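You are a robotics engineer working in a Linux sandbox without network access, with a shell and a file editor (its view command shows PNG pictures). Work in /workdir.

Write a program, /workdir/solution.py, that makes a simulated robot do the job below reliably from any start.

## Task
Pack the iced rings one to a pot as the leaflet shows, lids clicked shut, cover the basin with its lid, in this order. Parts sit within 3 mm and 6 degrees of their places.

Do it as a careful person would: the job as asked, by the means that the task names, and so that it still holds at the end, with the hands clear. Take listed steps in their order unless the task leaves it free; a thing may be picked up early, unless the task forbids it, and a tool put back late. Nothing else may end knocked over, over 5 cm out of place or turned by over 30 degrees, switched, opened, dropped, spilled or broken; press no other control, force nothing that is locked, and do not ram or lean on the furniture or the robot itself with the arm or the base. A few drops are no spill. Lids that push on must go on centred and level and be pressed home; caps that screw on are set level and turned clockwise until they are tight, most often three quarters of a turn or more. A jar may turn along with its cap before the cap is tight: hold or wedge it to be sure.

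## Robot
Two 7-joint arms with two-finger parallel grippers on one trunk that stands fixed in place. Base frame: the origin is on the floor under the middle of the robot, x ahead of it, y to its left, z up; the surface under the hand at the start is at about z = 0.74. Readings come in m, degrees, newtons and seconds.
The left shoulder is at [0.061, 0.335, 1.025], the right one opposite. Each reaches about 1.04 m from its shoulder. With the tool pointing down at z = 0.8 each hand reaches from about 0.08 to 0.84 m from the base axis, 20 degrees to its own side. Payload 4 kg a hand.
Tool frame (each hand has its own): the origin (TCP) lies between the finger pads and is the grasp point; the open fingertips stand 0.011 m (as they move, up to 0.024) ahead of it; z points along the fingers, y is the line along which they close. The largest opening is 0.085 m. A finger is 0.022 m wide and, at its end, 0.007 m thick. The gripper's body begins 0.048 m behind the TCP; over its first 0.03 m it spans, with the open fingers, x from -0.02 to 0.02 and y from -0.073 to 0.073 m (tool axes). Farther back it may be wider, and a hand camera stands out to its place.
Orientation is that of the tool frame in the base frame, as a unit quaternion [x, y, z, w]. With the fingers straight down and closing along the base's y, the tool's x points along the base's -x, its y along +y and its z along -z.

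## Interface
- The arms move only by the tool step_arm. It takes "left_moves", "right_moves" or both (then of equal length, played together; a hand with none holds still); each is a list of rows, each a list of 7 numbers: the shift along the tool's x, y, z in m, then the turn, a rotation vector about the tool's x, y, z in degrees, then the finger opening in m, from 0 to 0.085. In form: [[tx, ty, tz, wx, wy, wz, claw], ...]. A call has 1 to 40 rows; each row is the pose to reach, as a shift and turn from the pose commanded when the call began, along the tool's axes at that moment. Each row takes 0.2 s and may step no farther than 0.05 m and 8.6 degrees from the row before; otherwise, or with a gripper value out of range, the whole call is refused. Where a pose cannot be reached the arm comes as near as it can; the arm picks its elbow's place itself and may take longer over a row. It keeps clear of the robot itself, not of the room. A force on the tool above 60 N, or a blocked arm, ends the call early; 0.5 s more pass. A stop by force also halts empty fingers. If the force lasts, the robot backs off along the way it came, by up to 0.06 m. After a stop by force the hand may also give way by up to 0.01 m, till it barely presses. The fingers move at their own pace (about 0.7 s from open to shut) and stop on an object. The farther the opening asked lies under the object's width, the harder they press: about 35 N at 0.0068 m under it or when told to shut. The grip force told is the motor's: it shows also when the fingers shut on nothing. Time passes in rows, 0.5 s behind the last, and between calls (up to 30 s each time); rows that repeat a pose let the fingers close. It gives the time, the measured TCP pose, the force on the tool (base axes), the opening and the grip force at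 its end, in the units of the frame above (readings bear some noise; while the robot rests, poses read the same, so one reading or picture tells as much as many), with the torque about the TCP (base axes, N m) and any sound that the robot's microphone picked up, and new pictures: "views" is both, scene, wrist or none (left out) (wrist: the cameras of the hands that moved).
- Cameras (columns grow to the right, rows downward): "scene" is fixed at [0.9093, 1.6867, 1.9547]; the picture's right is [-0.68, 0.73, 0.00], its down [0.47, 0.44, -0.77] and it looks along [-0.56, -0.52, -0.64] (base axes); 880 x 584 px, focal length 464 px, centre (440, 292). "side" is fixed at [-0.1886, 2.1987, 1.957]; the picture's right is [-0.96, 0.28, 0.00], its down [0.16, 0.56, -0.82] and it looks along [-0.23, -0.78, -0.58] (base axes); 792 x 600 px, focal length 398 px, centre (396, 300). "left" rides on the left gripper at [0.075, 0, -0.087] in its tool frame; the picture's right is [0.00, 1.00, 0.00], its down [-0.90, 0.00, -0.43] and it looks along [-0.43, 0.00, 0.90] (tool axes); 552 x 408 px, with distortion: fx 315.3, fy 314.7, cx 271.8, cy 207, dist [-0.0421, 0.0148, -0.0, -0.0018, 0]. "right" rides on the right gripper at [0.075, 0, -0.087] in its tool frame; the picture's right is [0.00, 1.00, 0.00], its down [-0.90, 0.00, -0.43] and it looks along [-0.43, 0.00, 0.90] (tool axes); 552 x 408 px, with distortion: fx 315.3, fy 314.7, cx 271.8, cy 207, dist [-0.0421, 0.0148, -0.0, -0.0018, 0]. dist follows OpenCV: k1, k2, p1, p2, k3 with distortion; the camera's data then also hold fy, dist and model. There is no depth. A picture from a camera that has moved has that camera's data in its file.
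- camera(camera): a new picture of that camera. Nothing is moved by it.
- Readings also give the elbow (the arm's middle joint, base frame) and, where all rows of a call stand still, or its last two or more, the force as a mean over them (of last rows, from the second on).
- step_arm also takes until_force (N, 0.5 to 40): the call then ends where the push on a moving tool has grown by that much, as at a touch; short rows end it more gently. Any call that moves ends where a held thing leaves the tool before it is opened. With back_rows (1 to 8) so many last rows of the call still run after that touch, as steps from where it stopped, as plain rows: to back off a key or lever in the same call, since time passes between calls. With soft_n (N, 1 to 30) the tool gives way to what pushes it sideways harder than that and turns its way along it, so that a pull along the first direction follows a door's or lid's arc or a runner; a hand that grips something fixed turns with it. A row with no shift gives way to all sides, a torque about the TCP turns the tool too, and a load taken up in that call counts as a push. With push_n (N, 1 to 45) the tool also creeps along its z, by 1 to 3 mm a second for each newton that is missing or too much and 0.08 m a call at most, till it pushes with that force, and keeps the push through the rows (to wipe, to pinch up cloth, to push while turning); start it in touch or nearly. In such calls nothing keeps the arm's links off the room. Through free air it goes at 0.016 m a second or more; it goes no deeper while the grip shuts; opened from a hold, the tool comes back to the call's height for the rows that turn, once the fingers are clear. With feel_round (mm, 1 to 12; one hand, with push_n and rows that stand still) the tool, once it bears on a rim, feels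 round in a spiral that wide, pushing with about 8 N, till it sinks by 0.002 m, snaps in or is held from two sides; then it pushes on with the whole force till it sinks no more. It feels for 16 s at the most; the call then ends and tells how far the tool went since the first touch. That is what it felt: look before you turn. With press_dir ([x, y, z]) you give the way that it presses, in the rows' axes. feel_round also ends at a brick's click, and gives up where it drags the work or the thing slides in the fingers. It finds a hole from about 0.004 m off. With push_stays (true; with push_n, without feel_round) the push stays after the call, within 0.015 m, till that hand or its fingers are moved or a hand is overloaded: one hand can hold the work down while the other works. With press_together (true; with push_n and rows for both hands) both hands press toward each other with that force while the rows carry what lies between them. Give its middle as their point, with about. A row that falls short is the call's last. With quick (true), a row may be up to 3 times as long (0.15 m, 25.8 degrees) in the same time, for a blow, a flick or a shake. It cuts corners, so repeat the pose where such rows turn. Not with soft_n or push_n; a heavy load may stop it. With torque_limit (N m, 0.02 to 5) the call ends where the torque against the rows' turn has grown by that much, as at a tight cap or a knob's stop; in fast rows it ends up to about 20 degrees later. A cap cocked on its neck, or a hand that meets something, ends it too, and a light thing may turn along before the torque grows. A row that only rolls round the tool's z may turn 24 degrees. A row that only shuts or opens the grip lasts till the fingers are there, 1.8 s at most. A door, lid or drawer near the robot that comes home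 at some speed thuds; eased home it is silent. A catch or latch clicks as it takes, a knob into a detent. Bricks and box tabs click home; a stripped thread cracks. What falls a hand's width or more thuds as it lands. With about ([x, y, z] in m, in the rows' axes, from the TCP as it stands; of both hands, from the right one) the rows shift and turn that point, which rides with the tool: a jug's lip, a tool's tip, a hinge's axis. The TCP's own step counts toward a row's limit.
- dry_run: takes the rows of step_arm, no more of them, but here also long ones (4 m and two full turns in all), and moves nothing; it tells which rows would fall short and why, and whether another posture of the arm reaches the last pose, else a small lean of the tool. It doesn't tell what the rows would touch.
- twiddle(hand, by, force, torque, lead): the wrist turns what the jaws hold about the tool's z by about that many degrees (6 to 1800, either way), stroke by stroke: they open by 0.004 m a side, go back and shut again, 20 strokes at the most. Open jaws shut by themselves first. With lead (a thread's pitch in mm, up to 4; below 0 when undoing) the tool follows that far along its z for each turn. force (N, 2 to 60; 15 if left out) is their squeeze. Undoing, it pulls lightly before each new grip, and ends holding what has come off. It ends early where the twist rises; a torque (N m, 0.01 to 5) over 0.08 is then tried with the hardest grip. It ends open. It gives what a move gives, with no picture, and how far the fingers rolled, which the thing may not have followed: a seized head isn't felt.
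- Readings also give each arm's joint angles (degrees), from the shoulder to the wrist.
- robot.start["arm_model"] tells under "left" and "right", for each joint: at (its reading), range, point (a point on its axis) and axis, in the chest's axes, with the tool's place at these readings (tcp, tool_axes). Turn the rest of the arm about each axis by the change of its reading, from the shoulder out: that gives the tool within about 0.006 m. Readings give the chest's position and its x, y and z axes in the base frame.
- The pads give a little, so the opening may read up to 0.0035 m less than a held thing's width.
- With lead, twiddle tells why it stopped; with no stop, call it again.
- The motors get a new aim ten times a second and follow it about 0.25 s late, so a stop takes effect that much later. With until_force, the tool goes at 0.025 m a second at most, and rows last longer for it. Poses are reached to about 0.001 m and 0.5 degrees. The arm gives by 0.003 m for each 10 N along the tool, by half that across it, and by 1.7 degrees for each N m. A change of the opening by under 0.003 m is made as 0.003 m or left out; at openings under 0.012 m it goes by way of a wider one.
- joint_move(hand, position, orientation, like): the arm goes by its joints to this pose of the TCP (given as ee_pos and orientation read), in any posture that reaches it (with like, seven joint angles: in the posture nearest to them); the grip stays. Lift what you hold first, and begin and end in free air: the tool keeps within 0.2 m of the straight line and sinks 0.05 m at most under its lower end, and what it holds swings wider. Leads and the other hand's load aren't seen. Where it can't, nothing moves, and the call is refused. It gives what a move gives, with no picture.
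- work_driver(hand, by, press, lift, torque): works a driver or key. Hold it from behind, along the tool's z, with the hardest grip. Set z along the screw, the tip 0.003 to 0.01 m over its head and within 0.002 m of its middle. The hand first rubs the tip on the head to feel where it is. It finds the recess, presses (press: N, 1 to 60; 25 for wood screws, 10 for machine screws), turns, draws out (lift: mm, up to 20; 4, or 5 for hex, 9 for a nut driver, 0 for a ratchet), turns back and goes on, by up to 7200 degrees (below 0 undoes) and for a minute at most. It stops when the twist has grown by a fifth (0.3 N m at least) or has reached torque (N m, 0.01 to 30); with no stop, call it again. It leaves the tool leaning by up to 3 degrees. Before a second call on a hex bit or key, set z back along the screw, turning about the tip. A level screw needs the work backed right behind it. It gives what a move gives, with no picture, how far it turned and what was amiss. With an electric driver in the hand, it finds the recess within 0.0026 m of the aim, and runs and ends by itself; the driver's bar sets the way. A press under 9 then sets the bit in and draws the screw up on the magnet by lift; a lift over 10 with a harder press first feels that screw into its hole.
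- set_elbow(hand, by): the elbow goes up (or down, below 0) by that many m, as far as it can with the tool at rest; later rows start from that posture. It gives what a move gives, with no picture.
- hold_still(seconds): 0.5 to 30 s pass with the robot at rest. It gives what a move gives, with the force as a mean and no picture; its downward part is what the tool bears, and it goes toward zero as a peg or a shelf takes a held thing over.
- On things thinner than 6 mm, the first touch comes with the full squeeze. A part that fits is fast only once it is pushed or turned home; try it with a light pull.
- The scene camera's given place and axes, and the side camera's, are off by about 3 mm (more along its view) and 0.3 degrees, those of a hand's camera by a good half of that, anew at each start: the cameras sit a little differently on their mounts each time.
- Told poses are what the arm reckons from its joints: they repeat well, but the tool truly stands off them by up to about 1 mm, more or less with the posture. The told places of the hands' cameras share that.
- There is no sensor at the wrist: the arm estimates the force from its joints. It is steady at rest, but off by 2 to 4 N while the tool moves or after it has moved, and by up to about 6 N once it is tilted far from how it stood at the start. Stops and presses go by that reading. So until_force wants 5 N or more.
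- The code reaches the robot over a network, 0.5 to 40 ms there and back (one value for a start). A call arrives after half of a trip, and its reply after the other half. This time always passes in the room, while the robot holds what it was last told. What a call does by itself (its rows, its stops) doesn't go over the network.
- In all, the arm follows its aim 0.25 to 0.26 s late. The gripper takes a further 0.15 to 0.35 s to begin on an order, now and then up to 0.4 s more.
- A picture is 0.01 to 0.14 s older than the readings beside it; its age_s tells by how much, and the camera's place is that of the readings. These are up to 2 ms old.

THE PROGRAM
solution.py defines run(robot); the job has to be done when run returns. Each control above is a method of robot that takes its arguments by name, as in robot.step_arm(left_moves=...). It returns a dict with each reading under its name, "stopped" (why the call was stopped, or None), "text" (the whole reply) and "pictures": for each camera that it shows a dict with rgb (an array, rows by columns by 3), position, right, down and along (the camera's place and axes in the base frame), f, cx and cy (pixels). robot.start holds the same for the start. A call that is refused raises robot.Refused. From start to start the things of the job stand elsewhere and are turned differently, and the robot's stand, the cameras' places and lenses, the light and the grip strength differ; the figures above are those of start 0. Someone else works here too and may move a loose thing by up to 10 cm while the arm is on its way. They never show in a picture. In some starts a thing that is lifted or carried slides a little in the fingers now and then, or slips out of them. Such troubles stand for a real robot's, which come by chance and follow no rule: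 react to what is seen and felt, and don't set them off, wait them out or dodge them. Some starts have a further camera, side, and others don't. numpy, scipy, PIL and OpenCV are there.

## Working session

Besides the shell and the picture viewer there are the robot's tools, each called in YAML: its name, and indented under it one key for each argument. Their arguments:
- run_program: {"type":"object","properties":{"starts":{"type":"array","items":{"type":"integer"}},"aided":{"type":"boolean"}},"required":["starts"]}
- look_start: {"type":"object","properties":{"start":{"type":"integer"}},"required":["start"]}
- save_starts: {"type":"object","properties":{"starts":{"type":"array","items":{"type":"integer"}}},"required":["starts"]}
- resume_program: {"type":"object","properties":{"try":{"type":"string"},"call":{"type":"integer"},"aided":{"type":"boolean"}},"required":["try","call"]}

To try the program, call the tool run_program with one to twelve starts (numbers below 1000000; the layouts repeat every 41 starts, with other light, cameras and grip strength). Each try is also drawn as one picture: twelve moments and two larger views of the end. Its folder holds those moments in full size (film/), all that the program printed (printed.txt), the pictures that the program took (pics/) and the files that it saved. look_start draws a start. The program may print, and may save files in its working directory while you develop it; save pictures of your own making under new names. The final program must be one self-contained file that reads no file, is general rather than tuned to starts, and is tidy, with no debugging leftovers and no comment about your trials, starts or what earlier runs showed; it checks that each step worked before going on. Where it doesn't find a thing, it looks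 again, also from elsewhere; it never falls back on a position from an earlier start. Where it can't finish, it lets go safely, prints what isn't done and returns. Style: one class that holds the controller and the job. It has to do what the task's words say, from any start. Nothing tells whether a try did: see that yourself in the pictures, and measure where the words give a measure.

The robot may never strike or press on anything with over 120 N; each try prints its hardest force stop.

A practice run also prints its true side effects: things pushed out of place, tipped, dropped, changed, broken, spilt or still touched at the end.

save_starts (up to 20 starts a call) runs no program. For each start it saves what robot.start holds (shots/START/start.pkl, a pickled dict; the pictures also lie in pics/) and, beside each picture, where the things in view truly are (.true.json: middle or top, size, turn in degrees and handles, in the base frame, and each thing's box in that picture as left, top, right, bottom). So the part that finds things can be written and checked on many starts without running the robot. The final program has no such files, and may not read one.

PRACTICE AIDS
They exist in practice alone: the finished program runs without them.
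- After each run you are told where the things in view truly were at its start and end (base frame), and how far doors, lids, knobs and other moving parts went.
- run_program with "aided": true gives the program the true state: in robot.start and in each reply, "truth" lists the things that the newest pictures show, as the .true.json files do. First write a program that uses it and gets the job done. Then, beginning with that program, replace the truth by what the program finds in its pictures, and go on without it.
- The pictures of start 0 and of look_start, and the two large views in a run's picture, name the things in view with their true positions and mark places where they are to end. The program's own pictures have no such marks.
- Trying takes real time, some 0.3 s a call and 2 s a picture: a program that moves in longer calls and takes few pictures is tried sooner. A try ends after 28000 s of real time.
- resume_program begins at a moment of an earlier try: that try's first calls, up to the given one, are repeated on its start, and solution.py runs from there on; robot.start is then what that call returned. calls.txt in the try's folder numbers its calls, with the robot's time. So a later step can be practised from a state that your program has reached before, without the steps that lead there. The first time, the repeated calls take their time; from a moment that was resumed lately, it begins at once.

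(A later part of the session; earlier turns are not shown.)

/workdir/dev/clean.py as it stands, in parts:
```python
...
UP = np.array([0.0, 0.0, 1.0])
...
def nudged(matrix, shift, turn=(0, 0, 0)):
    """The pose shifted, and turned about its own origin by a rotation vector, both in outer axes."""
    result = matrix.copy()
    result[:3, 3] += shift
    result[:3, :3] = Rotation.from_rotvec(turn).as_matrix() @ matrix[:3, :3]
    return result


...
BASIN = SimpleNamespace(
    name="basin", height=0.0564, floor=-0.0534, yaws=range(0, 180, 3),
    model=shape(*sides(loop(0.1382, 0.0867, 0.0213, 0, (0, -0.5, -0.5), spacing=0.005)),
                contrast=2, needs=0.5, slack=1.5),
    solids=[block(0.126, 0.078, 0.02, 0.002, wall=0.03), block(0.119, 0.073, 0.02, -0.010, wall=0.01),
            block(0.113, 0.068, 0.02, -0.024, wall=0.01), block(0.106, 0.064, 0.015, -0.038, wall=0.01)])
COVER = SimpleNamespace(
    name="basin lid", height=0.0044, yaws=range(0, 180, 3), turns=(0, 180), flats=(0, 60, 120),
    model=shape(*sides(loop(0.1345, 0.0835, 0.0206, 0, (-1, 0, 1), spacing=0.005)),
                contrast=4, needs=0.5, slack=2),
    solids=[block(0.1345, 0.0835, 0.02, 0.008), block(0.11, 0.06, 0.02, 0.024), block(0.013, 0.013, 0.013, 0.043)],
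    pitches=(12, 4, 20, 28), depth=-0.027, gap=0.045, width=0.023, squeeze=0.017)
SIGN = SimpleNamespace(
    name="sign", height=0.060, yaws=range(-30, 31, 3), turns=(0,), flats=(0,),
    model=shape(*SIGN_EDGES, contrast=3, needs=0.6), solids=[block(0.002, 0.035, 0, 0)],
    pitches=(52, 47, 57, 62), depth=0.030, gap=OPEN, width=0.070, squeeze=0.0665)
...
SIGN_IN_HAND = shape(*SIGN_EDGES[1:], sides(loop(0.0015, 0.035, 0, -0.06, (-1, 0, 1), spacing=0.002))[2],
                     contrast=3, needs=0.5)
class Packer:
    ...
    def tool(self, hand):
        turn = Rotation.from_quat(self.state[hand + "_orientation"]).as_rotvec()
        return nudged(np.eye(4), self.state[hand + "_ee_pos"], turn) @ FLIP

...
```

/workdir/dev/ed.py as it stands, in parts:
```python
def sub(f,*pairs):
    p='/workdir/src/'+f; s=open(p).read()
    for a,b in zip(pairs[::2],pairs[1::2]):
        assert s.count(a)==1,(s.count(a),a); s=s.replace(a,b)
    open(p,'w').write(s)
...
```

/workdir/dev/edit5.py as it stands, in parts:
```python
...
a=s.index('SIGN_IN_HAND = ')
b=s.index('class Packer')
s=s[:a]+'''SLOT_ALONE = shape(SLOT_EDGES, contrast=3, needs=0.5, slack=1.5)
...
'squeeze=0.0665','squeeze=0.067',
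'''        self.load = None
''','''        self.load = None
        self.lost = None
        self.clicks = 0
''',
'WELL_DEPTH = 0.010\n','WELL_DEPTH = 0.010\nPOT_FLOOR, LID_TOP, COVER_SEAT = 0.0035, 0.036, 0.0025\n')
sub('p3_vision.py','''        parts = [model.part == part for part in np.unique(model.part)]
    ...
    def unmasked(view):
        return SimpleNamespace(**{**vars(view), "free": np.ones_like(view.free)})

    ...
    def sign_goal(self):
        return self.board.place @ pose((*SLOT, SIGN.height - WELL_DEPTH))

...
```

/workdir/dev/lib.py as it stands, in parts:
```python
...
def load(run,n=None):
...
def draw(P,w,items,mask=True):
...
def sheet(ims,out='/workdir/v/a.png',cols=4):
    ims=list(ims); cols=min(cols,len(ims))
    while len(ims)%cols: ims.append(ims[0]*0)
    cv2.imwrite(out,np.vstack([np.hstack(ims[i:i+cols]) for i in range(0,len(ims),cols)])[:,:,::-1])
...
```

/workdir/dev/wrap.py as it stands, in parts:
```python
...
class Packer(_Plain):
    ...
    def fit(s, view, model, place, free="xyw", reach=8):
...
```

```bash
cd /workdir; cat src/p4_find.py src/p5_job.py
```

```text
    # ------------------------------------------------------------------ finding things

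    def add(self, kind, place, **traits):
        self.things.append(SimpleNamespace(**{"kind": kind, "place": place, "well": None, "icing": None, **traits}))
        return self.things[-1]

    def forget(self, things):
        self.things = [thing for thing in self.things if not any(thing is gone for gone in things)]

    def loose(self, kind):
        return [thing for thing in self.things if thing.kind is kind and thing.well is None]

    def packed(self, kind, well):
        return next((thing for thing in self.things if thing.kind is kind and thing.well == well), None)

    def standing(self, kind, place):
        """The level pose that a thing of this kind has when it stands there."""
        floor = TABLE
        for base in (self.tray, self.basin, self.board):
            if base and base.kind is not kind:
                local, solid = apply(inv(base.place), place[:3, 3]), base.kind.solids[0]
                if (np.abs(local[:2]) < solid.half).all():
                    floor = base.place[2, 3] + base.kind.floor
        return pose([*place[:2, 3], floor + kind.height], yaw_of(place))

    def model_of(self, kind):
        if kind is not BOARD:
            return kind.model
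        parts = BOARD_EDGES + ([] if self.packed(SIGN, SLOT) else [SLOT_EDGES])
        wells = [edges for well, edges in zip(WELLS, WELL_EDGES) if not self.packed(POT, well)]
        return shape(*parts, *([np.vstack(wells)] if wells else []), contrast=2.5, needs=0.45, slack=2)

    def spot(self, view, kind, near, radius):
        """The pose of a large thing within the radius, if the view shows it."""
        model = self.model_of(kind)
        for guess in self.search(view, model, near, radius, kind.yaws, count=3, blur=1.5):
            seen = self.fit(view, model, guess, "xyzw")
            error = seen.place[2, 3] - near[2, 3]
            if seen.good and seen.shown > 0.6 and abs(error) < 0.012:
                return nudged(seen.place, -error * UP)
        return None

    def find(self, kind, hand, near, radius=0.3):
        """Looks for a large thing from above, and again from other places till it shows."""
        other = next(other for other in SHOULDER if other != hand)
        for eye, x, y in ((hand, 0, 0), (hand, 0, 0.14), (hand, -0.12, 0), (other, 0, 0), (hand, 0.1, -0.06)):
            view = self.overlook(eye, np.array([near[0] + x, near[1] + y, TABLE]), 0.5)
            place = self.spot(view, kind, pose([*near[:2], TABLE + kind.height]), radius)
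            if place is not None:
                return place
        raise RuntimeError(f"the {kind.name} is not to be seen")

    def shift(self, thing, place):
        """Notes a thing's new pose, and takes what is packed on the board along."""
        motion = place @ inv(thing.place)
        for one in self.things:
            if one is thing or (thing is self.board and one.well is not None):
                one.place = motion @ one.place

    def unobstructed(self, view, target=None):
        """The view without the load and the things packed on the board, but for the target."""
        bodies = [self.body(thing.kind, thing.place) for thing in self.things
                  if thing.well is not None and thing is not target and thing.kind is not RING]
        if self.load:
            bodies.append(self.body(self.load.thing.kind, view.tool @ self.load.held))
        return self.hiding(view, bodies, margin=3)

    def still_there(self, view, thing):
        """Whether the view shows a large thing about where it was; notes its pose if so."""
        seen = self.fit(self.unobstructed(view), self.model_of(thing.kind), thing.place)
        if seen.good and apart(seen.place, thing.place) < 0.006:
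            self.shift(thing, seen.place)
            return True
        return False

    def find_again(self, thing, hand):
        self.shift(thing, self.find(thing.kind, hand, thing.place[:3, 3], radius=0.15))

    def see_fingers(self, view):
        """The hand's pose as its own camera sees it, from the inner edges of the fingertips."""
        opening = self.state[view.hand + "_width"]
        tips = [sides(loop(0.009, opening / 2, 0, -fingertip(opening), WOOD, spacing=0.001))[side] for side in (1, 3)]
        whole = SimpleNamespace(**{**vars(view), "free": np.ones_like(view.free)})
        seen = self.fit(whole, shape(*tips, contrast=4, needs=0.6, slack=1.5), view.tool, "xyz", reach=14)
        if not seen.good:
            raise RuntimeError("the fingers are not to be seen")
        return seen.place

    def calibrate(self, hand):
        """Finds how the hand's camera sits on its mount, from three views of the board and one of the fingers."""
        model, outward = self.model_of(BOARD), 1 if hand == "left" else -1
        views, sightings = [], []
        for turn, pitch, distance in ((0, 28, 0.33), (-20, 45, 0.24), (38, 45, 0.26)):
            middle = self.board.place[:3, 3]
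            view = self.overlook(hand, middle, distance, self.bearing(hand, middle) + outward * turn, pitch)
            place = self.spot(view, BOARD, self.board.place, 0.13)
            if place is None:
                self.find_again(self.board, hand)
                raise RuntimeError("the board is not where it was")
            self.shift(self.board, place)
            views.append(view)
            sightings.append(inv(view.camera) @ self.fit(view, model, place, "xyzuvw", reach=14).place)
        close = self.travel(hand, pose(middle, self.bearing(hand, middle), 33), opening=0.045, look=True)
        fingers = inv(close.camera) @ self.see_fingers(close)

        def unknowns(values):
            return (nudged(np.eye(4), values[:3] * 1e-3, values[3:6] * 1e-3),
                    nudged(place, [*values[6:8] * 1e-3, 0], values[8] * 1e-3 * UP))

        def errors(values):
            mount, board = unknowns(values)
            changes = [change(board, view.told @ mount @ seen) for view, seen in zip(views, sightings)]
            return np.r_[values[:6] / [1.7, 1.7, 3, 5, 5, 5], (np.array(changes) / [[0.0007], [0.001]]).ravel(),
                         (inv(close.tool) @ close.told @ mount @ fingers)[1:3, 3] / [0.0003, 0.0015]]

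        result = least_squares(errors, np.zeros(9))
        if np.abs(result.fun).max() > 6:
            raise RuntimeError("the views of the board disagree")
        self.mount[hand], board = unknowns(result.x)
        self.shift(self.board, board)

    def icing(self, view, place):
        """A ring's colour, from the pixels that are not overexposed."""
        points = np.vstack([circle(radius, 0.004, UP, spacing=0.002) for radius in np.arange(0.007, 0.0165, 0.001)])
        pixels = self.sample(view.image, self.project(view, apply(place, points[:, :3]))[None])[0]
        peak = pixels.max(1)
        red, green, blue = np.log(pixels[peak <= max(245, np.percentile(peak, 15))] + 1).T
        magenta = np.median(red + blue - 2 * green)
        if np.median(red - blue) > 0.7:
            return "plain"
        return "pink" if magenta > 0.12 else "green" if magenta < -0.1 else "white"

    def notice(self, view, kind, near, radius):
        """Brings the list of loose pots, lids or rings up to date with what the view shows within the radius."""
        known = [thing for thing in self.loose(kind) if apart(thing.place, near) < radius]
        guesses = [thing.place for thing in known]
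        guesses += self.search(view, kind.model, self.standing(kind, near), radius, count=10)
        size, found = kind.solids[0].radius, []
        for index, guess in enumerate(guesses):
            others = [thing for thing in self.things if thing.well is not None or thing.kind is POT is not kind]
            if any(apart(guess, thing.place) < 1.5 * size for thing in found + others):
                continue
            seen = self.fit(view, kind.model, self.standing(kind, guess), "xy")
            if seen.good and seen.shown > 0.6:
                thing = next((one for one in self.loose(kind) if apart(one.place, seen.place) < size), None)
                found.append(thing or self.add(kind, seen.place))
                found[-1].place = seen.place
                if kind is RING and seen.shown > 0.95:
                    found[-1].icing = self.icing(view, seen.place)
            elif index < len(known) and seen.shown > 0.9 and seen.support < 0.6 * kind.model.needs:
                self.forget([known[index]])
        return found

    def gather(self, kind, icing=None):
        """The loose things of a kind; looks where they are kept, and then round about, if none is known."""
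        home, hand, offset = (self.basin, "left", 0) if kind is RING else (self.tray, "right", 0.05 - 0.15 * (kind is POT))
        spots = [(0, 0), (0.1, 0), (-0.1, 0), (0, 0.12), (0, -0.12)]
        for index, (x, y) in enumerate(spots + [(0, 0)]):
            things = [thing for thing in self.loose(kind) if thing.icing == icing]
            if things:
                return things
            if index == len(spots):
                break
            if index == 0 and self.setbacks:
                self.find_again(home, hand)
            near = nudged(home.place @ pose((offset, 0, 0)), (x, y, 0))
            view = self.overlook(hand, self.standing(kind, near)[:3, 3], 0.27)
            self.notice(view, kind, near, 0.17)
        raise RuntimeError(f"no {icing or 'loose'} {kind.name} is to be seen")

    # ------------------------------------------------------------------ taking and setting down

    def take(self, plan, free):
        """From above the thing: looks at it closely, grips it and checks the grip."""
        hand, thing, kind = plan.hand, plan.thing, plan.thing.kind
        turn = inv(thing.place) @ nudged(plan.place, thing.place[:3, 3] - plan.place[:3, 3])
        hover = nudged(thing.place @ turn @ plan.grip, (kind.solids[-1].top + kind.depth + 0.012) * UP)
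        view = self.lower(hand, hover, look=True)
        seen = self.fit(view, kind.model, thing.place, free)
        if self.short_of(hand, hover) > 0.003 or not seen.good or apart(seen.place, thing.place) > 0.006:
            raise RuntimeError(f"the {kind.name} is not where it was")
        place = seen.place @ turn
        self.lower(hand, place @ plan.grip)
        if self.short_of(hand, place @ plan.grip) > 0.002:
            raise RuntimeError(f"something is in the way at the {kind.name}")
        self.move(hand, opening=kind.squeeze)
        if self.state[hand + "_finger_force"] < 2 or abs(self.state[hand + "_width"] - kind.width) > 0.004:
            raise RuntimeError(f"the {kind.name} is not properly in the fingers")
        held = inv(self.tool(hand)) @ place
        held[1, 3] = 0
        self.forget([thing])
        self.load = SimpleNamespace(thing=thing, hand=hand, held=held, source=self.tool(hand))

    def fetch(self, kind, goal, hand, icing=None):
        """Picks up a pot, a lid or a ring of that icing, in a grip that suits the goal."""
        for _ in range(4):
            plan = self.plan(self.gather(kind, icing), goal, hand)
            before = [thing.place for thing in self.loose(kind)]
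            view = self.travel(plan.hand, plan.place @ plan.grip, opening=kind.gap, look=True)
            found = self.notice(view, kind, plan.place, 0.1)
            if not any(thing is plan.thing for thing in found):
                self.forget(self.loose(kind))
                raise RuntimeError(f"the {kind.name} is not where it was")
            if all(min(apart(thing.place, old) for old in before) < 0.004 for thing in found):
                break
        self.take(plan, "xy")

    def holding_at(self, goal):
        """The hand's pose that has the load at the goal."""
        load = self.load
        _, place = self.best_turn(load.hand, load.thing, goal, inv(load.held))
        if place is None:
            raise RuntimeError(f"the place of the {load.thing.kind.name} is out of reach")
        return place @ inv(load.held)

    def well_pose(self, well, height):
        """The pose at that height over a well's floor, in the middle of the well or of its pot."""
        pot = self.packed(POT, well)
        place = self.board.place @ pose((*well, height - WELL_DEPTH))
        return nudged(place, [*(pot.place - place)[:2, 3], 0]) if pot else place

    def see_pot(self, view, well):
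        pot = self.packed(POT, well)
        seen = self.fit(self.unobstructed(view, pot), POT.model, pot.place, "xy", reach=5)
        if seen.good and apart(seen.place, pot.place) < 0.004:
            pot.place = seen.place

    def line_up(self, well, height, lift, model):
        """Brings the load to hover over a well; returns the hand's pose that has it at that height in the well."""
        load, hand = self.load, self.load.hand
        for _ in range(4):
            tool = self.holding_at(self.well_pose(well, height))
            view = self.travel(hand, nudged(tool, pose(yaw=yaw_of(tool))[:3, 0] * -0.07), look=True)
            if not self.still_there(view, self.board):
                self.find_again(self.board, hand)
                continue
            if self.packed(POT, well):
                self.see_pot(view, well)
            goal = self.well_pose(well, height)
            hover = nudged(tool, goal[:3, 3] - (tool @ load.held)[:3, 3] + lift * UP)
            self.travel(hand, hover)
            view = self.lower(hand, hover, look=True)
            seen = self.fit(view, model, view.tool @ load.held, "xy", reach=14)
            if seen.good:
                load.held = inv(view.tool) @ seen.place
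            if self.short_of(hand, hover) < 0.003 and self.still_there(view, self.board):
                return nudged(tool, goal[:3, 3] - (tool @ load.held)[:3, 3])
        raise RuntimeError(f"the {load.thing.kind.name} cannot be lined up with its place")

    def release(self):
        """Opens the fingers, takes them up and returns the view from there."""
        load, self.load = self.load, None
        self.move(load.hand, self.tool(load.hand), opening=load.thing.kind.gap)
        return self.rise(load.hand, 0.045, look=True)

    def recover(self):
        """Sets the load back where it came from, and takes the hand up."""
        if self.load:
            hand, source = self.load.hand, self.load.source
            self.travel(hand, source)
            self.lower(hand, source)
            self.release()
        elif self.busy:
            self.move(self.busy, self.tool(self.busy), opening=min(OPEN, self.state[self.busy + "_width"] + 0.01))
        if self.busy:
            self.travel(self.busy, self.aim[self.busy])

    # ------------------------------------------------------------------ the job

    def get_ready(self):
        self.things = []
        self.board = self.tray = self.basin = self.cover = None
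        for hand in SHOULDER:
            self.unfold(hand)
        self.board = self.add(BOARD, self.find(BOARD, "right", (0.64, -0.12), radius=0.35))

    def survey(self):
        self.forget([self.tray, self.basin, self.cover])
        board = self.board.place
        self.basin = self.add(BASIN, self.find(BASIN, "left", apply(board, (-0.1, 0.33, 0))))
        self.cover = self.add(COVER, self.find(COVER, "left", apply(board, (-0.16, 0.05, 0))))
        self.tray = self.add(TRAY, self.find(TRAY, "right", apply(board, (-0.1, -0.26, 0))))
        self.rightmost = min(self.rightmost, self.tray.place[1, 3] - 0.2)

    def set_pot(self, well):
        self.fetch(POT, self.well_pose(well, POT.height), "right")
        hand = self.load.hand
        for _ in range(3):
            tool = self.line_up(well, POT.height, WELL_DEPTH + 0.008, EMPTY_POT)
            self.lower(hand, nudged(tool, -0.001 * UP), stride=0.003)
            if self.short_of(hand, tool) < 0.004:
                break
        else:
            raise RuntimeError("the pot does not go into its well")
        view = self.release()
        seen = self.fit(view, EMPTY_POT, self.well_pose(well, POT.height), "xy")
        if not seen.good or apart(seen.place, self.well_pose(well, 0)) > 0.003:
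            raise RuntimeError("the pot does not sit in its well")
        self.add(POT, seen.place, well=well)

    def drag(self, hand, ring, goal):
        """Draws a ring along to the goal, with the shut fingertips in its hole; returns the view afterwards."""
        start = self.aim[hand]
        tool = self.touching(start, ring[:3, 3] + 0.006 * UP)
        self.move(hand, nudged(tool, 0.015 * UP), opening=0, stride=0.02, settle=5)
        self.lower(hand, tool, force=6, stride=0.002)
        self.move(hand, nudged(self.aim[hand], [*(goal - ring)[:2, 3], 0]), stride=0.001)
        self.rise(hand, 0.015)
        return self.move(hand, start, opening=RING.gap, stride=0.02, settle=5, look=True)

    def set_ring(self, well, icing):
        over_rim = POT.height + RING.depth + 0.002
        self.fetch(RING, self.well_pose(well, over_rim), "left", icing)
        hand = self.load.hand
        tool = self.line_up(well, over_rim, 0.008, RING_IN_POT)
        self.lower(hand, tool, stride=0.003)
        view = self.release()
        for _ in range(4):
            self.see_pot(view, well)
            goal = self.well_pose(well, RING.height + 0.0035)
            seen = self.fit(view, RING_IN_POT, goal, "xy")
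            if not seen.good:
                raise RuntimeError("the ring is not in its pot")
            if apart(seen.place, goal) < 0.0018:
                break
            view = self.drag(hand, seen.place, goal)
        self.add(RING, seen.place, well=well, icing=icing)

    def press_home(self, hand, lid):
        """Presses the lid's middle with the shut fingertips, and tells whether it clicked.

        The arm yields outwards under the load, so it aims a little inwards to push straight down.
        """
        tool = self.touching(self.aim[hand], lid[:3, 3])
        self.move(hand, nudged(tool, 0.02 * UP), opening=0, stride=0.02, settle=5)
        self.lower(hand, nudged(tool, 0.002 * UP))
        down = apply(pose(yaw=self.bearing(hand, lid[:3, 3]), pitch=-11), -UP)
        heard = ""
        for force in (23, 30):
            if "snap" not in heard:
                self.move(hand, settle=14, push_n=force, press_dir=(down @ (tool @ FLIP)[:3, :3]).tolist())
                heard += self.state["text"]
        self.move(hand, nudged(self.aim[hand], -0.06 * down), stride=0.02)
        return "snap" in heard

    def set_lid(self, well):
        on_pot = POT.height + 0.011
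        self.fetch(LID, self.well_pose(well, on_pot), "right")
        hand = self.load.hand
        tool = self.line_up(well, on_pot, 0.012, LID_ON_POT)
        self.lower(hand, nudged(tool, -0.002 * UP), stride=0.003)
        view = self.release()
        above = self.aim[hand]
        self.see_pot(view, well)
        seen = self.fit(view, LID_ON_POT, self.well_pose(well, on_pot), "xy")
        clicked = self.press_home(hand, seen.place)
        view = self.move(hand, above, opening=LID.gap, settle=5, look=True)
        self.see_pot(view, well)
        seen = self.fit(view, LID_ON_POT, self.well_pose(well, on_pot), "xy")
        self.add(LID, self.well_pose(well, on_pot), well=well)

    def set_sign(self):
        goal = self.board.place @ pose((*SLOT, SIGN.height - WELL_DEPTH))
        stand = self.standing(SIGN, self.tray.place @ pose((0.164, 0, 0)))
        view = self.overlook("right", stand[:3, 3], 0.2, yaw_of(stand), 45)
        place = self.spot(view, SIGN, stand, 0.03)
        if place is None:
            raise RuntimeError("the sign is not to be seen")
        self.forget(self.loose(SIGN))
        plan = self.plan([self.add(SIGN, place)], goal, "right")
        hand = plan.hand
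        self.travel(hand, plan.place @ plan.grip, opening=SIGN.gap)
        self.take(plan, "xyw")
        load = self.load
        self.rise(hand, 0.025)
        for attempt in range(6):
            goal = self.board.place @ pose((*SLOT, SIGN.height - WELL_DEPTH))
            if attempt == 0:
                view = self.travel(hand, nudged(self.holding_at(goal), (-0.06, 0, 0)), look=True)
                if not self.still_there(view, self.board):
                    self.find_again(self.board, hand)
                goal = self.board.place @ pose((*SLOT, SIGN.height - WELL_DEPTH))
                self.travel(hand, self.holding_at(goal))
            view = self.lower(hand, goal @ pose((0.005, 0, WELL_DEPTH + 0.004)) @ inv(load.held), look=True)
            seen = self.fit(view, SIGN_IN_HAND, view.tool @ load.held, "xyzvw")
            if seen.good:
                load.held = inv(view.tool) @ seen.place
            slot = self.fit(self.unobstructed(view), shape(SLOT_EDGES, contrast=3, needs=0.6), self.board.place)
            if slot.good:
                self.shift(self.board, slot.place)
            goal = self.board.place @ pose((*SLOT, SIGN.height - WELL_DEPTH))
            tool = goal @ inv(load.held)
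            self.move(hand, nudged(tool, (WELL_DEPTH + 0.003) * UP), look=True)
            self.lower(hand, nudged(tool, -0.004 * UP), stride=0.002, force=6, look=True)
            if self.short_of(hand, tool) < 0.004:
                break
            self.rise(hand, 0.005)
        else:
            raise RuntimeError("the sign does not go into its slot")
        self.release()
        self.add(SIGN, goal, well=SLOT)

    def set_cover(self):
        self.find_again(self.basin, "left")
        self.find_again(self.cover, "left")
        plan = self.plan([self.cover], self.basin.place, "left")
        hand = plan.hand
        view = self.travel(hand, nudged(plan.place @ plan.grip, 0.12 * UP), opening=COVER.gap, look=True)
        if not self.still_there(view, self.cover):
            raise RuntimeError("the basin lid is not where it was")
        self.take(plan, "xyw")
        load = self.load
        tool = self.holding_at(self.basin.place)
        view = self.travel(hand, nudged(tool, pose(yaw=yaw_of(tool))[:3, 0] * -0.1 + 0.06 * UP), look=True)
        view = self.travel(hand, nudged(tool, 0.02 * UP), look=True)
        self.lower(hand, nudged(tool, -0.015 * UP), stride=0.003, look=True)
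        self.release()
        self.overlook(hand, self.basin.place[:3, 3], 0.35)

    def persist(self, name, step):
        """Carries a step out, and after a setback tries it again."""
        for self.setbacks in range(5):
            try:
                if self.setbacks:
                    self.recover()
                if self.busy and self.wound_up(self.busy):
                    self.park()
                step()
                return True
            except (RuntimeError, self.robot.Refused) as setback:
                print(f"{name}: {setback}")
        return False

    def work(self):
        steps = [("find the board", self.get_ready)]
        steps += [(f"check the {hand} camera", partial(self.calibrate, hand)) for hand in ("right", "left")]
        steps += [("find the tray and the basin", self.survey)]
        steps += [(f"set pot {n}", partial(self.set_pot, well)) for n, well in enumerate(WELLS, 1)]
        steps += [(f"fill pot {n}", partial(self.set_ring, *ring)) for n, ring in enumerate(zip(WELLS, ICING), 1)]
        steps += [(f"shut pot {n}", partial(self.set_lid, well)) for n, well in enumerate(WELLS, 1)]
        steps += [("set the sign up", self.set_sign), ("cover the basin", self.set_cover)]
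        while steps and self.persist(*steps[0]):
            steps.pop(0)
        self.persist("clear the hands", lambda: (self.recover(), self.park()))
        print("Not done: " + ", ".join(name for name, _ in steps) + "." if steps else "The job is done.")


def run(robot):
    Packer(robot).work()
```

```bash
cd /workdir; cat dev/wrap.py dev/lib.py dev/ed.py dev/s2.py dev/resume.py dev/lg.sh build.sh; ls; ls runs 2>/dev/null
```

```text
# ---- development wrapper
import pickle, sys, time, traceback
_Plain = Packer
def _truth(s):
    t = s.get("truth") or []
    return t["things"] if isinstance(t, dict) else t
class Packer(_Plain):
    def __init__(s, robot):
        s.logf = open("log.txt", "w"); s.nv = 0; s.cur = ""; s.t0 = time.time()
        super().__init__(robot)
        s.skip = None
        if "RESUME" in globals():
            import base64
            d = pickle.loads(base64.b64decode(RESUME)); s.skip = d["step"]; s.mount = d["mount"]; s.busy = d["busy"]
            s.rightmost = d["rightmost"]; s.opening = d["opening"]
            K = {k.name: k for k in (BOARD, TRAY, BASIN, COVER, SIGN, POT, LID, RING)}
            for t in d["things"]:
                t = dict(t); t = s.add(K[t.pop("kind")], **t)
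                for a, k in (("board", BOARD), ("tray", TRAY), ("basin", BASIN), ("cover", COVER)):
                    if t.kind is k: setattr(s, a, t)
    def snapshot(s, name):
        pickle.dump(dict(step=name, time=s.state["time_s"], mount=s.mount, busy=s.busy, rightmost=s.rightmost, opening=s.opening,
                         things=[{**vars(t), "kind": t.kind.name} for t in s.things]), open("s_" + name.replace(" ", "_") + ".pkl", "wb"))
    def log(s, *a): print(*a, file=s.logf, flush=True)
    def who(s):
        f = sys._getframe(2); n = []
        while f and f.f_code.co_name not in ("persist", "work"):
            if f.f_code.co_name not in ("move", "play", "make_view", "fit", "wrapped"): n.append(f.f_code.co_name)
            f = f.f_back
        return ">".join(n[::-1])
    def persist(s, name, step):
        if s.skip not in (None, name): return True
        s.skip = None
        if name == globals().get("STOP"): s.skip = "nothing"; return True
        s.snapshot(name)
        s.cur = name; s.log("=====", name, round(time.time() - s.t0))
        def wrapped():
            try: step()
            except Exception as e:
                s.log("!!!!", repr(e))
                if not isinstance(e, RuntimeError): s.log(traceback.format_exc())
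                raise
        return super().persist(name, wrapped)
    def play(s, hand, poses, **o):
        s.calls = getattr(s, "calls", 0) + 1
        try: super().play(hand, poses, **o)
        finally:
            d = s.state; T = s.tool(hand); sh, tu = change(poses[-1], T)
            extra = [l for l in d["text"].split("\n") if not l.startswith(("left_", "right_", "chest", "time_s", "pictures")) and "joints allow" not in l]
            s.log(f"{d['time_s']:6.1f} {hand[0]} {s.who()} n{len(poses)} p", T[:3, 3].round(4), f"y{yaw_of(T):.0f} pi{np.degrees(np.arcsin(T[2,0])):.0f} e", (sh * 1e3).round(1), f"{np.degrees(norm(tu)):.1f} F", d[hand + "_contact_force"], "w", d[hand + "_width"], d[hand + "_finger_force"], "q", np.round(d[hand + "_joint angles"]).astype(int), "ey", round(d[hand + "_elbow"][1], 2), str(extra)[:200] if extra else "")
    def make_view(s, hand, picture):
        v = super().make_view(hand, picture); s.nv += 1; v.n = s.nv; v.truth = _truth(s.state)
        keep = {k: x for k, x in s.state.items() if k != "pictures"}
        pic = dict(picture); pic["rgb"] = cv2.imencode(".png", picture["rgb"], [cv2.IMWRITE_PNG_COMPRESSION, 1])[1]
        pickle.dump(dict(state=keep, hand=hand, picture=pic, mount=s.mount, step=s.cur, who=s.who(),
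                         load=s.load and (s.load.thing.kind.name, s.load.held),
                         things=[(t.kind.name, t.place, t.well, t.icing) for t in s.things]), open(f"v{s.nv:03d}.pkl", "wb"))
        s.log(f"   view {s.nv}")
        return v
    def fit(s, view, model, place, free="xyw", reach=8):
        r = super().fit(view, model, place, free, reach)
        names = {id(v): k for k, v in globals().items()}; names.update({id(v.model): k for k, v in globals().items() if hasattr(v, "model")})
        nm = names.get(id(model), "BOARD"); who = s.who().split(">")[-1]
        tn = {"EMP": "biscuit pot", "POT": "biscuit pot", "RIN": "iced ring", "LID": "pot lid", "SIG": "flavour sign", "BOA": "filling board", "COV": "wide blue lid", "KNO": "wide blue lid", "BAS": "shallow blue basin"}.get(nm[:3])
        c = [t for t in getattr(view, "truth", []) if t["name"] == tn]; err = ""
        if c:
            t = min(c, key=lambda t: norm(np.array(t["centre"][:2]) - r.place[:2, 3]))
            if norm(r.place[:2, 3] - t['centre'][:2]) < .02: err = f"err {((r.place[:2, 3] - t['centre'][:2]) * 1e3).round(1)} top {t['foot_top_z'][1]} tilt {t['tilt']}"
        if who != "notice" or r.good or r.support > .4:
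            s.log(f"     fit {nm} {who} {'ok' if r.good else 'NO'} sup {r.support:.2f} sh {r.shown:.2f}", r.place[:3, 3].round(4), f"y{yaw_of(r.place):.1f} d", ((r.place - place)[:3, 3] * 1e3).round(1), err)
        return r
    def plan(s, things, goal, usual):
        t = time.time(); p = super().plan(things, goal, usual); T = p.place @ p.grip
        s.log(f"   plan {p.hand} {p.thing.kind.name}", p.place[:2, 3].round(3), f"yaw {yaw_of(T):.0f} pitch {np.degrees(np.arcsin(T[2,0])):.0f} clear {s.clearance([T], p.thing.kind.gap, p.thing)[0]*1e3:.1f} t {time.time()-t:.1f}")
        return p
np.set_printoptions(suppress=True, linewidth=200)
import sys,glob,pickle,time,re,os
import numpy as np, cv2
np.set_printoptions(suppress=True,precision=4,linewidth=170)
exec(''.join(open('/workdir/src/'+f).read() for f in sorted(os.listdir('/workdir/src')) if f.endswith('.py')))
KINDS={k.name:k for k in (BOARD,TRAY,BASIN,COVER,SIGN,POT,LID,RING)}
def rundir(r):
    return r if r.startswith('/') else '/workdir/runs/'+r.replace('runs/','')
def load(run,n=None):
    f=run if n is None else f'{rundir(run)}/v{n:03d}.pkl'
    d=pickle.load(open(f,'rb')); pic=d['picture']; pic['rgb']=cv2.imdecode(pic['rgb'],1)
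    P=Packer(SimpleNamespace(start=d['state'])); P.mount=d['mount']
    for nm,pl,we,ic in d['things']:
        t=P.add(KINDS[nm],pl,well=we,icing=ic)
        for a,k in(('board',BOARD),('tray',TRAY),('basin',BASIN),('cover',COVER)):
            if t.kind is k: setattr(P,a,t)
    if d['load']: P.load=SimpleNamespace(thing=SimpleNamespace(kind=KINDS[d['load'][0]]),held=d['load'][1],hand=d['hand'])
    w=P.make_view(d['hand'],pic); w.rgb=pic['rgb']; t=d['state'].get('truth') or []; w.truth=t['things'] if isinstance(t,dict) else t
    w.name=f.split('start')[1].replace('.pkl','')+' '+d['step']; w.who=d['who']; w.step=d['step']; w.d=d
    return P,w
def views(pat,who='',step=''):
    for run in sorted(glob.glob(rundir(pat))):
        cur='';last=''
        for l in open(run+'/log.txt'):
            if l.startswith('====='): cur=l
            elif l.startswith('   view'):
                if re.search(who,last) and re.search(step,cur): yield load(run,int(l.split()[1]))
            elif re.match(r'\s*\d+\.\d [lr] ',l): last=l.split()[2]
def draw(P,w,items,mask=True):
    im=w.rgb.copy()
    if mask:
        c=cv2.findContours(w.free,cv2.RETR_LIST,cv2.CHAIN_APPROX_NONE)[0]; cv2.drawContours(im,c,-1,(255,0,255),1)
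    for m,T in items:
        e=P.edges(w,m,T,3); Q=P.project(w,apply(T,e.points))
        for p,s,f,o in zip(Q,e.shown,e.found,e.offset):
            if s: cv2.circle(im,(int(round(p[0])),int(round(p[1]))),1,(0,255,0) if f and abs(o)<m.slack else (255,0,0),-1)
    cv2.putText(im,w.name,(5,20),0,0.6,(255,0,0),2)
    return im
def crop(P,w,im,pt,size=(184,136),k=3):
    p=P.project(w,np.array([pt]))[0]; im=cv2.resize(cv2.getRectSubPix(im,size,tuple(map(float,p))),None,fx=k,fy=k,interpolation=cv2.INTER_CUBIC)
    cv2.putText(im,w.name,(5,20),0,0.6,(255,0,0),2); return im
def sheet(ims,out='/workdir/v/a.png',cols=4):
    ims=list(ims); cols=min(cols,len(ims))
    while len(ims)%cols: ims.append(ims[0]*0)
    cv2.imwrite(out,np.vstack([np.hstack(ims[i:i+cols]) for i in range(0,len(ims),cols)])[:,:,::-1])
def near(w,name,p):
    t=[x for x in w.truth if x['name']==name]
    return min(t,key=lambda x:np.linalg.norm(np.array(x['centre'][:2])-p[:2])) if t else None
def old(run,n):
    d=pickle.load(open(f'{run}/{n}.pkl','rb')); P=Packer(SimpleNamespace(start=d))
    M=pickle.load(open('/workdir/dev/mounts.pkl','rb'))
    if run in M: P.mount=M[run]
    h=[k for k in d['pictures'] if k in('left','right')][0]
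    w=P.make_view(h,d['pictures'][h]); w.rgb=d['pictures'][h]['rgb']; t=d.get('truth',[]); w.truth=t['things'] if isinstance(t,dict) else t; w.name=run[-2:]+n
    return P,w
OLD=sorted(glob.glob('/workdir/runs/010_*'))
def offsets(P,w,m,T,reach=3):
    e=P.edges(w,m,T,reach); depth=(apply(inv(w.camera),T[:3,3]))[2]; k=depth/w.focal[0]*1e3; out=[]
    for p in m.parts:
        s=p&e.shown; f=s&e.found&(np.abs(e.offset)<2)
        out+=[f.sum()/max(1,s.sum()),np.median(e.offset[f])*k if f.any() else np.nan,np.std(e.offset[f])*k if f.any() else np.nan]
    return out
def sub(f,*pairs):
    p='/workdir/src/'+f; s=open(p).read()
    for a,b in zip(pairs[::2],pairs[1::2]):
        assert s.count(a)==1,(s.count(a),a); s=s.replace(a,b)
    open(p,'w').write(s)
def method(f,name,text):
    import re
    p='/workdir/src/'+f; s=open(p).read()
    m=re.search(r'(    @staticmethod\n)?    def '+name+r'\(.*?\n(?=\n    (def |@|# ---)|\n\ndef |\n?\Z)',s,re.S); assert m,name
    s=s[:m.start()]+text.strip('\n')+'\n'+s[m.end():] if text.strip() else s[:m.start()]+s[m.end()+1:]
    open(p,'w').write(s)
exec(open('/workdir/dev/lib.py').read())
for n in (41,42,43):
    P,w=load('016_start0',n); T=w.tool@P.load.held; s=P.fit(P.unmasked(w),SIGN_IN_HAND,T,'xyzvw',reach=14); sl=P.fit(P.unobstructed(w),SLOT_ALONE,P.board.place,reach=5)
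    print(n,s.support,[(x*k).round(2) for x,k in zip(change(T,s.place),(1e3,57.3))],'foot',((apply(s.place,[0,0,-.06])-apply(T,[0,0,-.06]))*1e3).round(2),sl.support,sl.shown,((apply(sl.place,[*SLOT,0])-apply(P.board.place,[*SLOT,0]))*1e3).round(2),yaw_of(sl.place)-yaw_of(P.board.place))
P,w=load('016_start0',44); s=P.fit(w,SIGN.model,P.sign_goal(),'xyzw'); print(s.support,s.shown,(s.place-P.sign_goal())[:3,3]*1e3)
for n in (48,52,53):
    P,w=load('016_start0',n); T=P.cover.place if n==48 else nudged(P.basin.place,COVER_SEAT*UP)
    s=P.fit(w,KNOB,T,'xy'); print(n,s.support,s.shown,(s.place-T)[:3,3]*1e3)
for n in (49,50):
    P,w=load('016_start0',n); T=w.tool@P.load.held;s=P.fit(w,COVER.model,T,'xyzuvw',reach=14); print(n,s.support,s.shown,[(x*k).round(2) for x,k in zip(change(T,s.place),(1e3,57.3))])
    s=P.fit(P.unobstructed(w),BASIN.model,P.basin.place); print(s.support,s.shown,(s.place-P.basin.place)[:3,3]*1e3)
import sys,pickle,base64,os,re
run,step=sys.argv[1:3]; d=pickle.load(open(f'/workdir/runs/{run}/s_{step}.pkl','rb'))
open('/workdir/dev/x_res.py','w').write(f'\nRESUME={base64.b64encode(pickle.dumps(d)).decode()!r}\n'+(f'STOP={sys.argv[3].replace("_"," ")!r}\n' if len(sys.argv)>3 else '')+(open(os.environ['X']).read() if 'X' in os.environ else ''))
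os.system('/workdir/build.sh dev/x_res.py')
print([l.strip() for l in open(f'/workdir/runs/{run}/calls.txt') if abs(float(l.split()[1])-d['time'])<.15])
#!/bin/bash
# lg.sh run from to [grep-pattern]
sed -n "/===== $2/,/===== $3/p" /workdir/runs/$1/log.txt | grep -E "${4:-.}" | grep -v " notice " | sed -E "s/ q \[[^]]*\] ey [-0-9.]*//; s/\['stops so far: [0-9]+'\]//; s/'stops so far: [0-9]+', //; s/ +/ /g; s/set_[a-z]+>//" | cut -c1-${W:-200}
#!/bin/bash
cd /workdir; cat src/p1_head.py src/p2_control.py src/p3_vision.py src/p4_find.py src/p5_job.py > dev/clean.py
if [ "$1" = clean ]; then cp dev/clean.py solution.py; else cat dev/clean.py dev/wrap.py $1 > solution.py; fi
python3 -c "exec(open('/workdir/solution.py').read())" && wc -l solution.py
build.sh
dev
pics
runs
shots
solution.py
src
start0
v
002_start1
004_start0
005_start0
006_start0
007_start0
008_start0
009_start0
010_start11
010_start14
010_start16
010_start23
010_start25
010_start3
010_start32
010_start33
010_start34
010_start36
010_start4
010_start5
011_start0
012_start0
013_start0
014_start0
015_start0
016_start0
017_start0
```

```bash
cd /workdir; mkdir -p bak; cp -r src bak/src_before5; python3 - <<'E'
s=open('dev/edit5.py').read()
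s=s.replace("b=s.index('class Packer')","b=len(s)")
s=s.replace("""'''        self.load = None
''','''        self.load = None
        self.lost = None
        self.clicks = 0
''',
""","")
s+="""
sub('p2_control.py','''        self.load = None
        self.things = []
''','''        self.load = None
        self.lost = None
        self.clicks = 0
        self.things = []
''')
"""
open('dev/edit5.py','w').write(s)
E
python3 dev/edit5.py && ./build.sh && python3 dev/s2.py
```

```text
1127 solution.py
41 1.0 [array([-0.28,  0.06, -0.06]), array([-0.01,  5.42, -0.12])] foot [-5.95  0.06  0.22] 0.6341463414634146 0.8541666666666666 [ 0.09 -0.2   0.  ] -0.008200744808906535
42 1.0 [array([-0.14,  0.17, -0.58]), array([ 0.01, -6.59, -0.07])] foot [ 6.75  0.18 -0.19] 0.0 0.0 [0. 0. 0.] 0.0
43 1.0 [array([-0.08,  0.05, -0.48]), array([ 0.  , -6.81, -0.03])] foot [ 7.04  0.05 -0.04] 0.0 0.0 [0. 0. 0.] 0.0
0.7833333333333333 0.821917808219178 [-9.743   0.6939 49.1832]
48 0.8958333333333334 1.0 [-0.8936 -0.8735  0.    ]
52 0.5833333333333334 1.0 [3.3366 2.0994 0.    ]
53 0.9583333333333334 1.0 [ 2.0081 -0.625   0.    ]
49 0.55 0.5670731707317073 [array([ 1.52, -1.06, -1.  ]), array([ 0.27,  0.11, -0.03])]
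1.0 0.17261904761904762 [-1.9786  1.1818  0.    ]
50 0.23076923076923078 0.573170731707317 [array([-0.49,  1.02, -0.42]), array([-1.57, -1.52,  0.32])]
0.0 0.0 [0. 0. 0.]
```

```bash
cd /workdir; cat > dev/s3.py <<'E'
exec(open('/workdir/dev/lib.py').read())
ims=[]
for n in (41,42,43):
    P,w=load('016_start0',n); T=w.tool@P.load.held; s=P.fit(P.unmasked(w),SIGN_IN_HAND,T,'xyzvw',reach=14)
    ims.append(draw(P,P.unmasked(w),[(SIGN_IN_HAND,s.place)],False))
P,w=load('016_start0',44); print(w.who); s=P.fit(w,SIGN.model,P.sign_goal(),'xyzw'); ims.append(draw(P,w,[(SIGN.model,P.sign_goal())]))
for n in (48,49,50,52,53):
    P,w=load('016_start0',n); print(n,w.who); 
    if n in(49,50): ims.append(draw(P,w,[(COVER.model,w.tool@P.load.held),(BASIN.model,P.basin.place)]))
    else: ims.append(draw(P,w,[(KNOB,P.fit(w,KNOB,P.cover.place if n==48 else nudged(P.basin.place,COVER_SEAT*UP),'xy').place)]))
sheet(ims,cols=3)
E
python3 dev/s3.py; W=220 dev/lg.sh 016_start0 "set the sign" "clear the hands"
```

```text
set_sign>release>rise
48 set_cover>take>lower
49 set_cover>travel
50 set_cover>travel
52 set_cover>release>rise
53 set_cover>overlook>travel
===== set the sign up 195
 765.0 r park>travel n20 p [ 0.4599 -0.2194 1.0903] y0 pi10 e [-0.1 0.6 0.3] 0.3 F [-0.2, 1.4, -1.2] w 0.0701 0.1 
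 766.3 r recover n4 p [ 0.4599 -0.2194 1.0903] y0 pi10 e [0. 0. 0.] 0.0 F [-0.2, 1.4, -1.3] w 0.0806 0.0 
 767.6 r recover>travel n4 p [ 0.4599 -0.2194 1.0903] y0 pi10 e [0. 0. 0.] 0.0 F [-0.1, 1.5, -1.1] w 0.0806 0.0 
 769.1 r park>travel n5 p [ 0.4599 -0.2194 1.0903] y0 pi10 e [-0.1 0.6 0.3] 0.3 F [-0.2, 1.5, -1.1] w 0.0806 0.0 
 786.5 r overlook>travel n16 p [ 0.6531 -0.2141 0.8641] y2 pi45 e [0.9 0.2 0.3] 0.5 F [-1.4, 1.1, 0.4] w 0.0851 0.1 
 view 38
 fit SIGN spot ok sup 1.00 sh 1.00 [ 0.7274 -0.2106 0.8037] y1.9 d [-0.3 -0. -0.3] err [0.4 0.4] top 0.804 tilt 0
 plan right sign [ 0.727 -0.211] yaw 2 pitch 52 clear 20.0 t 0.0
 788.5 r travel n7 p [ 0.7221 -0.2101 0.8486] y2 pi52 e [0.7 0.6 0.6] 0.3 F [-0.8, 0.5, -1.0] w 0.0851 0.0 
 790.6 r take>lower n8 p [ 0.7221 -0.2102 0.835 ] y2 pi52 e [0.7 0.5 0.4] 0.3 F [-0.6, 0.6, -0.9] w 0.0851 0.0 
 view 39
 fit SIGN take ok sup 1.00 sh 1.00 [ 0.7273 -0.2108 0.804 ] y1.9 d [-0.1 -0.3 0. ] err [0.3 0.2] top 0.804 tilt 0
 794.4 r take>lower n16 p [ 0.7217 -0.2108 0.7929] y2 pi52 e [0.4 0.2 0.3] 0.3 F [-0.9, 1.3, 0.2] w 0.0851 0.0 
 796.4 r take n3 p [ 0.7217 -0.2108 0.793 ] y2 pi52 e [0.3 0.1 0.3] 0.2 F [-0.9, 1.3, 0.2] w 0.0701 13.4 
 797.9 r rise n5 p [ 0.7219 -0.2108 0.8179] y2 pi52 e [0.4 0.1 0.1] 0.1 F [0.1, 2.1, -2.3] w 0.0701 13.7 
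 802.0 r travel n18 p [0.6898 0.0854 0.8665] y-2 pi52 e [-0.6 0.3 -0.5] 0.3 F [-0.7, -0.1, -1.3] w 0.0701 13.1 
 view 40
 fit BOARD still_there ok sup 1.00 sh 0.53 [0.6784 0.0879 0.757 ] y-2.2 d [0.3 0. 0. ] err [ 0.4 -0.1] top 0.757 tilt 0
 804.0 r travel n7 p [0.7506 0.0851 0.8669] y-2 pi52 e [-0.2 -0.1 -0.1] 0.2 F [-0.9, 1.1, -0.8] w 0.0701 14.0 
 808.6 r lower n20 p [0.7559 0.0854 0.8099] y-2 pi52 e [ 0.1 0.4 -0.1] 0.2 F [0.4, 1.8, -0.9] w 0.0701 13.5 
 view 41
 fit SIGN_IN_HAND set_sign NO sup 0.43 sh 0.78 [0.7611 0.0852 0.8208] y-2.4 d [-0.4 0.1 -0.1] err [0.1 0.2] top 0.821 tilt 0
 fit BOARD set_sign ok sup 0.63 sh 0.85 [0.6785 0.0876 0.757 ] y-2.2 d [ 0.1 -0.2 0. ] err [ 0.5 -0.4] top 0.757 tilt 0
 810.1 r set_sign n4 p [0.7506 0.085 0.8089] y-2 pi52 e [-0.2 0. -0.1] 0.1 F [0.0, 0.4, -0.3] w 0.0701 13.8 
 view 42
 814.2 r lower n18 p [0.7509 0.0851 0.7957] y-2 pi52 e [0.1 0.1 3.7] 0.2 F [-1.3, -0.7, 4.9] w 0.0701 13.0 
 view 43
 816.2 r release n3 p [0.7508 0.0851 0.7957] y-2 pi52 e [-0.1 0. 0. ] 0.2 F [0.0, 0.3, -0.4] w 0.0851 0.2 
 818.1 r release>rise n7 p [0.7507 0.0852 0.8374] y-2 pi52 e [-0.2 0.1 -3.3] 0.1 F [-0.9, 0.0, -1.7] w 0.0851 0.0 
 view 44
===== cover the basin 238
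 823.6 r find_again>find>overlook>travel>park>travel n25 p [ 0.4602 -0.2208 1.0892] y0 pi10 e [ 0.2 -0.8 -0.8] 0.4 F [-0.6, 0.2, -0.9] w 0.0851 0.0 
 825.7 l find_again>find>overlook>travel n8 p [0.5163 0.4751 1.1081] y0 pi25 e [-0.5 0.6 0.4] 0.4 F [-1.5, -3.9, 1.1] w 0.0851 0.1 
 view 45
 fit BASIN spot ok sup 1.00 sh 1.00 [0.5927 0.4745 0.7962] y53.2 d [ 0.2 -0. -0.2] 
 831.3 l find_again>find>overlook>travel n21 p [0.385 0.0845 1.1086] y0 pi25 e [ 1.3 -0.5 0.9] 0.3 F [-0.9, -3.0, -0.9] w 0.0851 0.0 
 view 46
 fit COVER spot ok sup 1.00 sh 1.00 [0.4593 0.0844 0.7446] y89.8 d [-0.1 -0.6 0.2] 
 plan left basin lid [0.459 0.084] yaw 30 pitch 12 clear 20.0 t 0.0
 835.1 l travel n13 p [0.4581 0.0832 0.917 ] y30 pi12 e [ 0.3 -0.4 0.1] 0.2 F [-2.1, -2.6, 0.0] w 0.0451 0.0 
 view 47
 fit COVER still_there ok sup 1.00 sh 0.85 [0.459 0.0849 0.7444] y89.9 d [-0.2 0.4 0. ] 
 841.6 l take>lower n29 p [0.4578 0.0837 0.8253] y30 pi12 e [ 0.2 -0.3 0.4] 0.2 F [-1.4, -3.3, -0.1] w 0.0451 0.1 
 view 48
 fit COVER take ok sup 1.00 sh 0.71 [0.4589 0.084 0.7444] y89.9 d [-0.1 -0.8 0. ] 
 844.6 l take>lower n12 p [0.4571 0.0829 0.7977] y30 pi12 e [-0.3 -0.3 0.8] 0.2 F [0.0, -1.0, 2.2] w 0.0451 0.0 
 846.3 l take n3 p [0.457 0.0826 0.7998] y30 pi12 e [-0.3 -0.5 2.6] 0.1 F [-2.6, -3.1, 6.3] w 0.0262 28.9 
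 851.6 l travel n24 p [0.4895 0.4874 0.9091] y-7 pi12 e [-1.5 0.7 -2.7] 0.2 F [-3.9, -1.9, -2.0] w 0.0262 27.6 
 view 49
 854.0 l travel n9 p [0.59 0.4746 0.8776] y-7 pi12 e [-0.3 -0.2 -0.2] 0.1 F [-2.9, -0.5, 0.0] w 0.0262 28.0 
 view 50
 857.7 l lower n26 p [0.5907 0.4749 0.8544] y-7 pi12 e [ 0.4 0.1 17.6] 0.5 F [-2.8, -3.9, 1.4] w 0.0262 28.1 ["stopped in row 16 (left hand): the force on the tool changed by as much as was asked; the commanded pose now 
 view 51
 859.4 l release n3 p [0.5907 0.4748 0.8545] y-7 pi12 e [ 0. -0.1 0.1] 0.8 F [-0.9, -4.6, 0.3] w 0.0451 0.0 
 861.3 l release>rise n7 p [0.5905 0.4747 0.8991] y-7 pi12 e [-0.2 -0.2 -0.3] 0.5 F [-1.6, -3.7, 0.5] w 0.0451 0.2 
 view 52
 863.9 l overlook>travel n10 p [0.5309 0.4737 1.0204] y-0 pi25 e [ 0.3 -0.8 -0.2] 0.4 F [-1.6, -1.6, -1.3] w 0.0851 0.0 
 view 53
===== clear the hands 278
```

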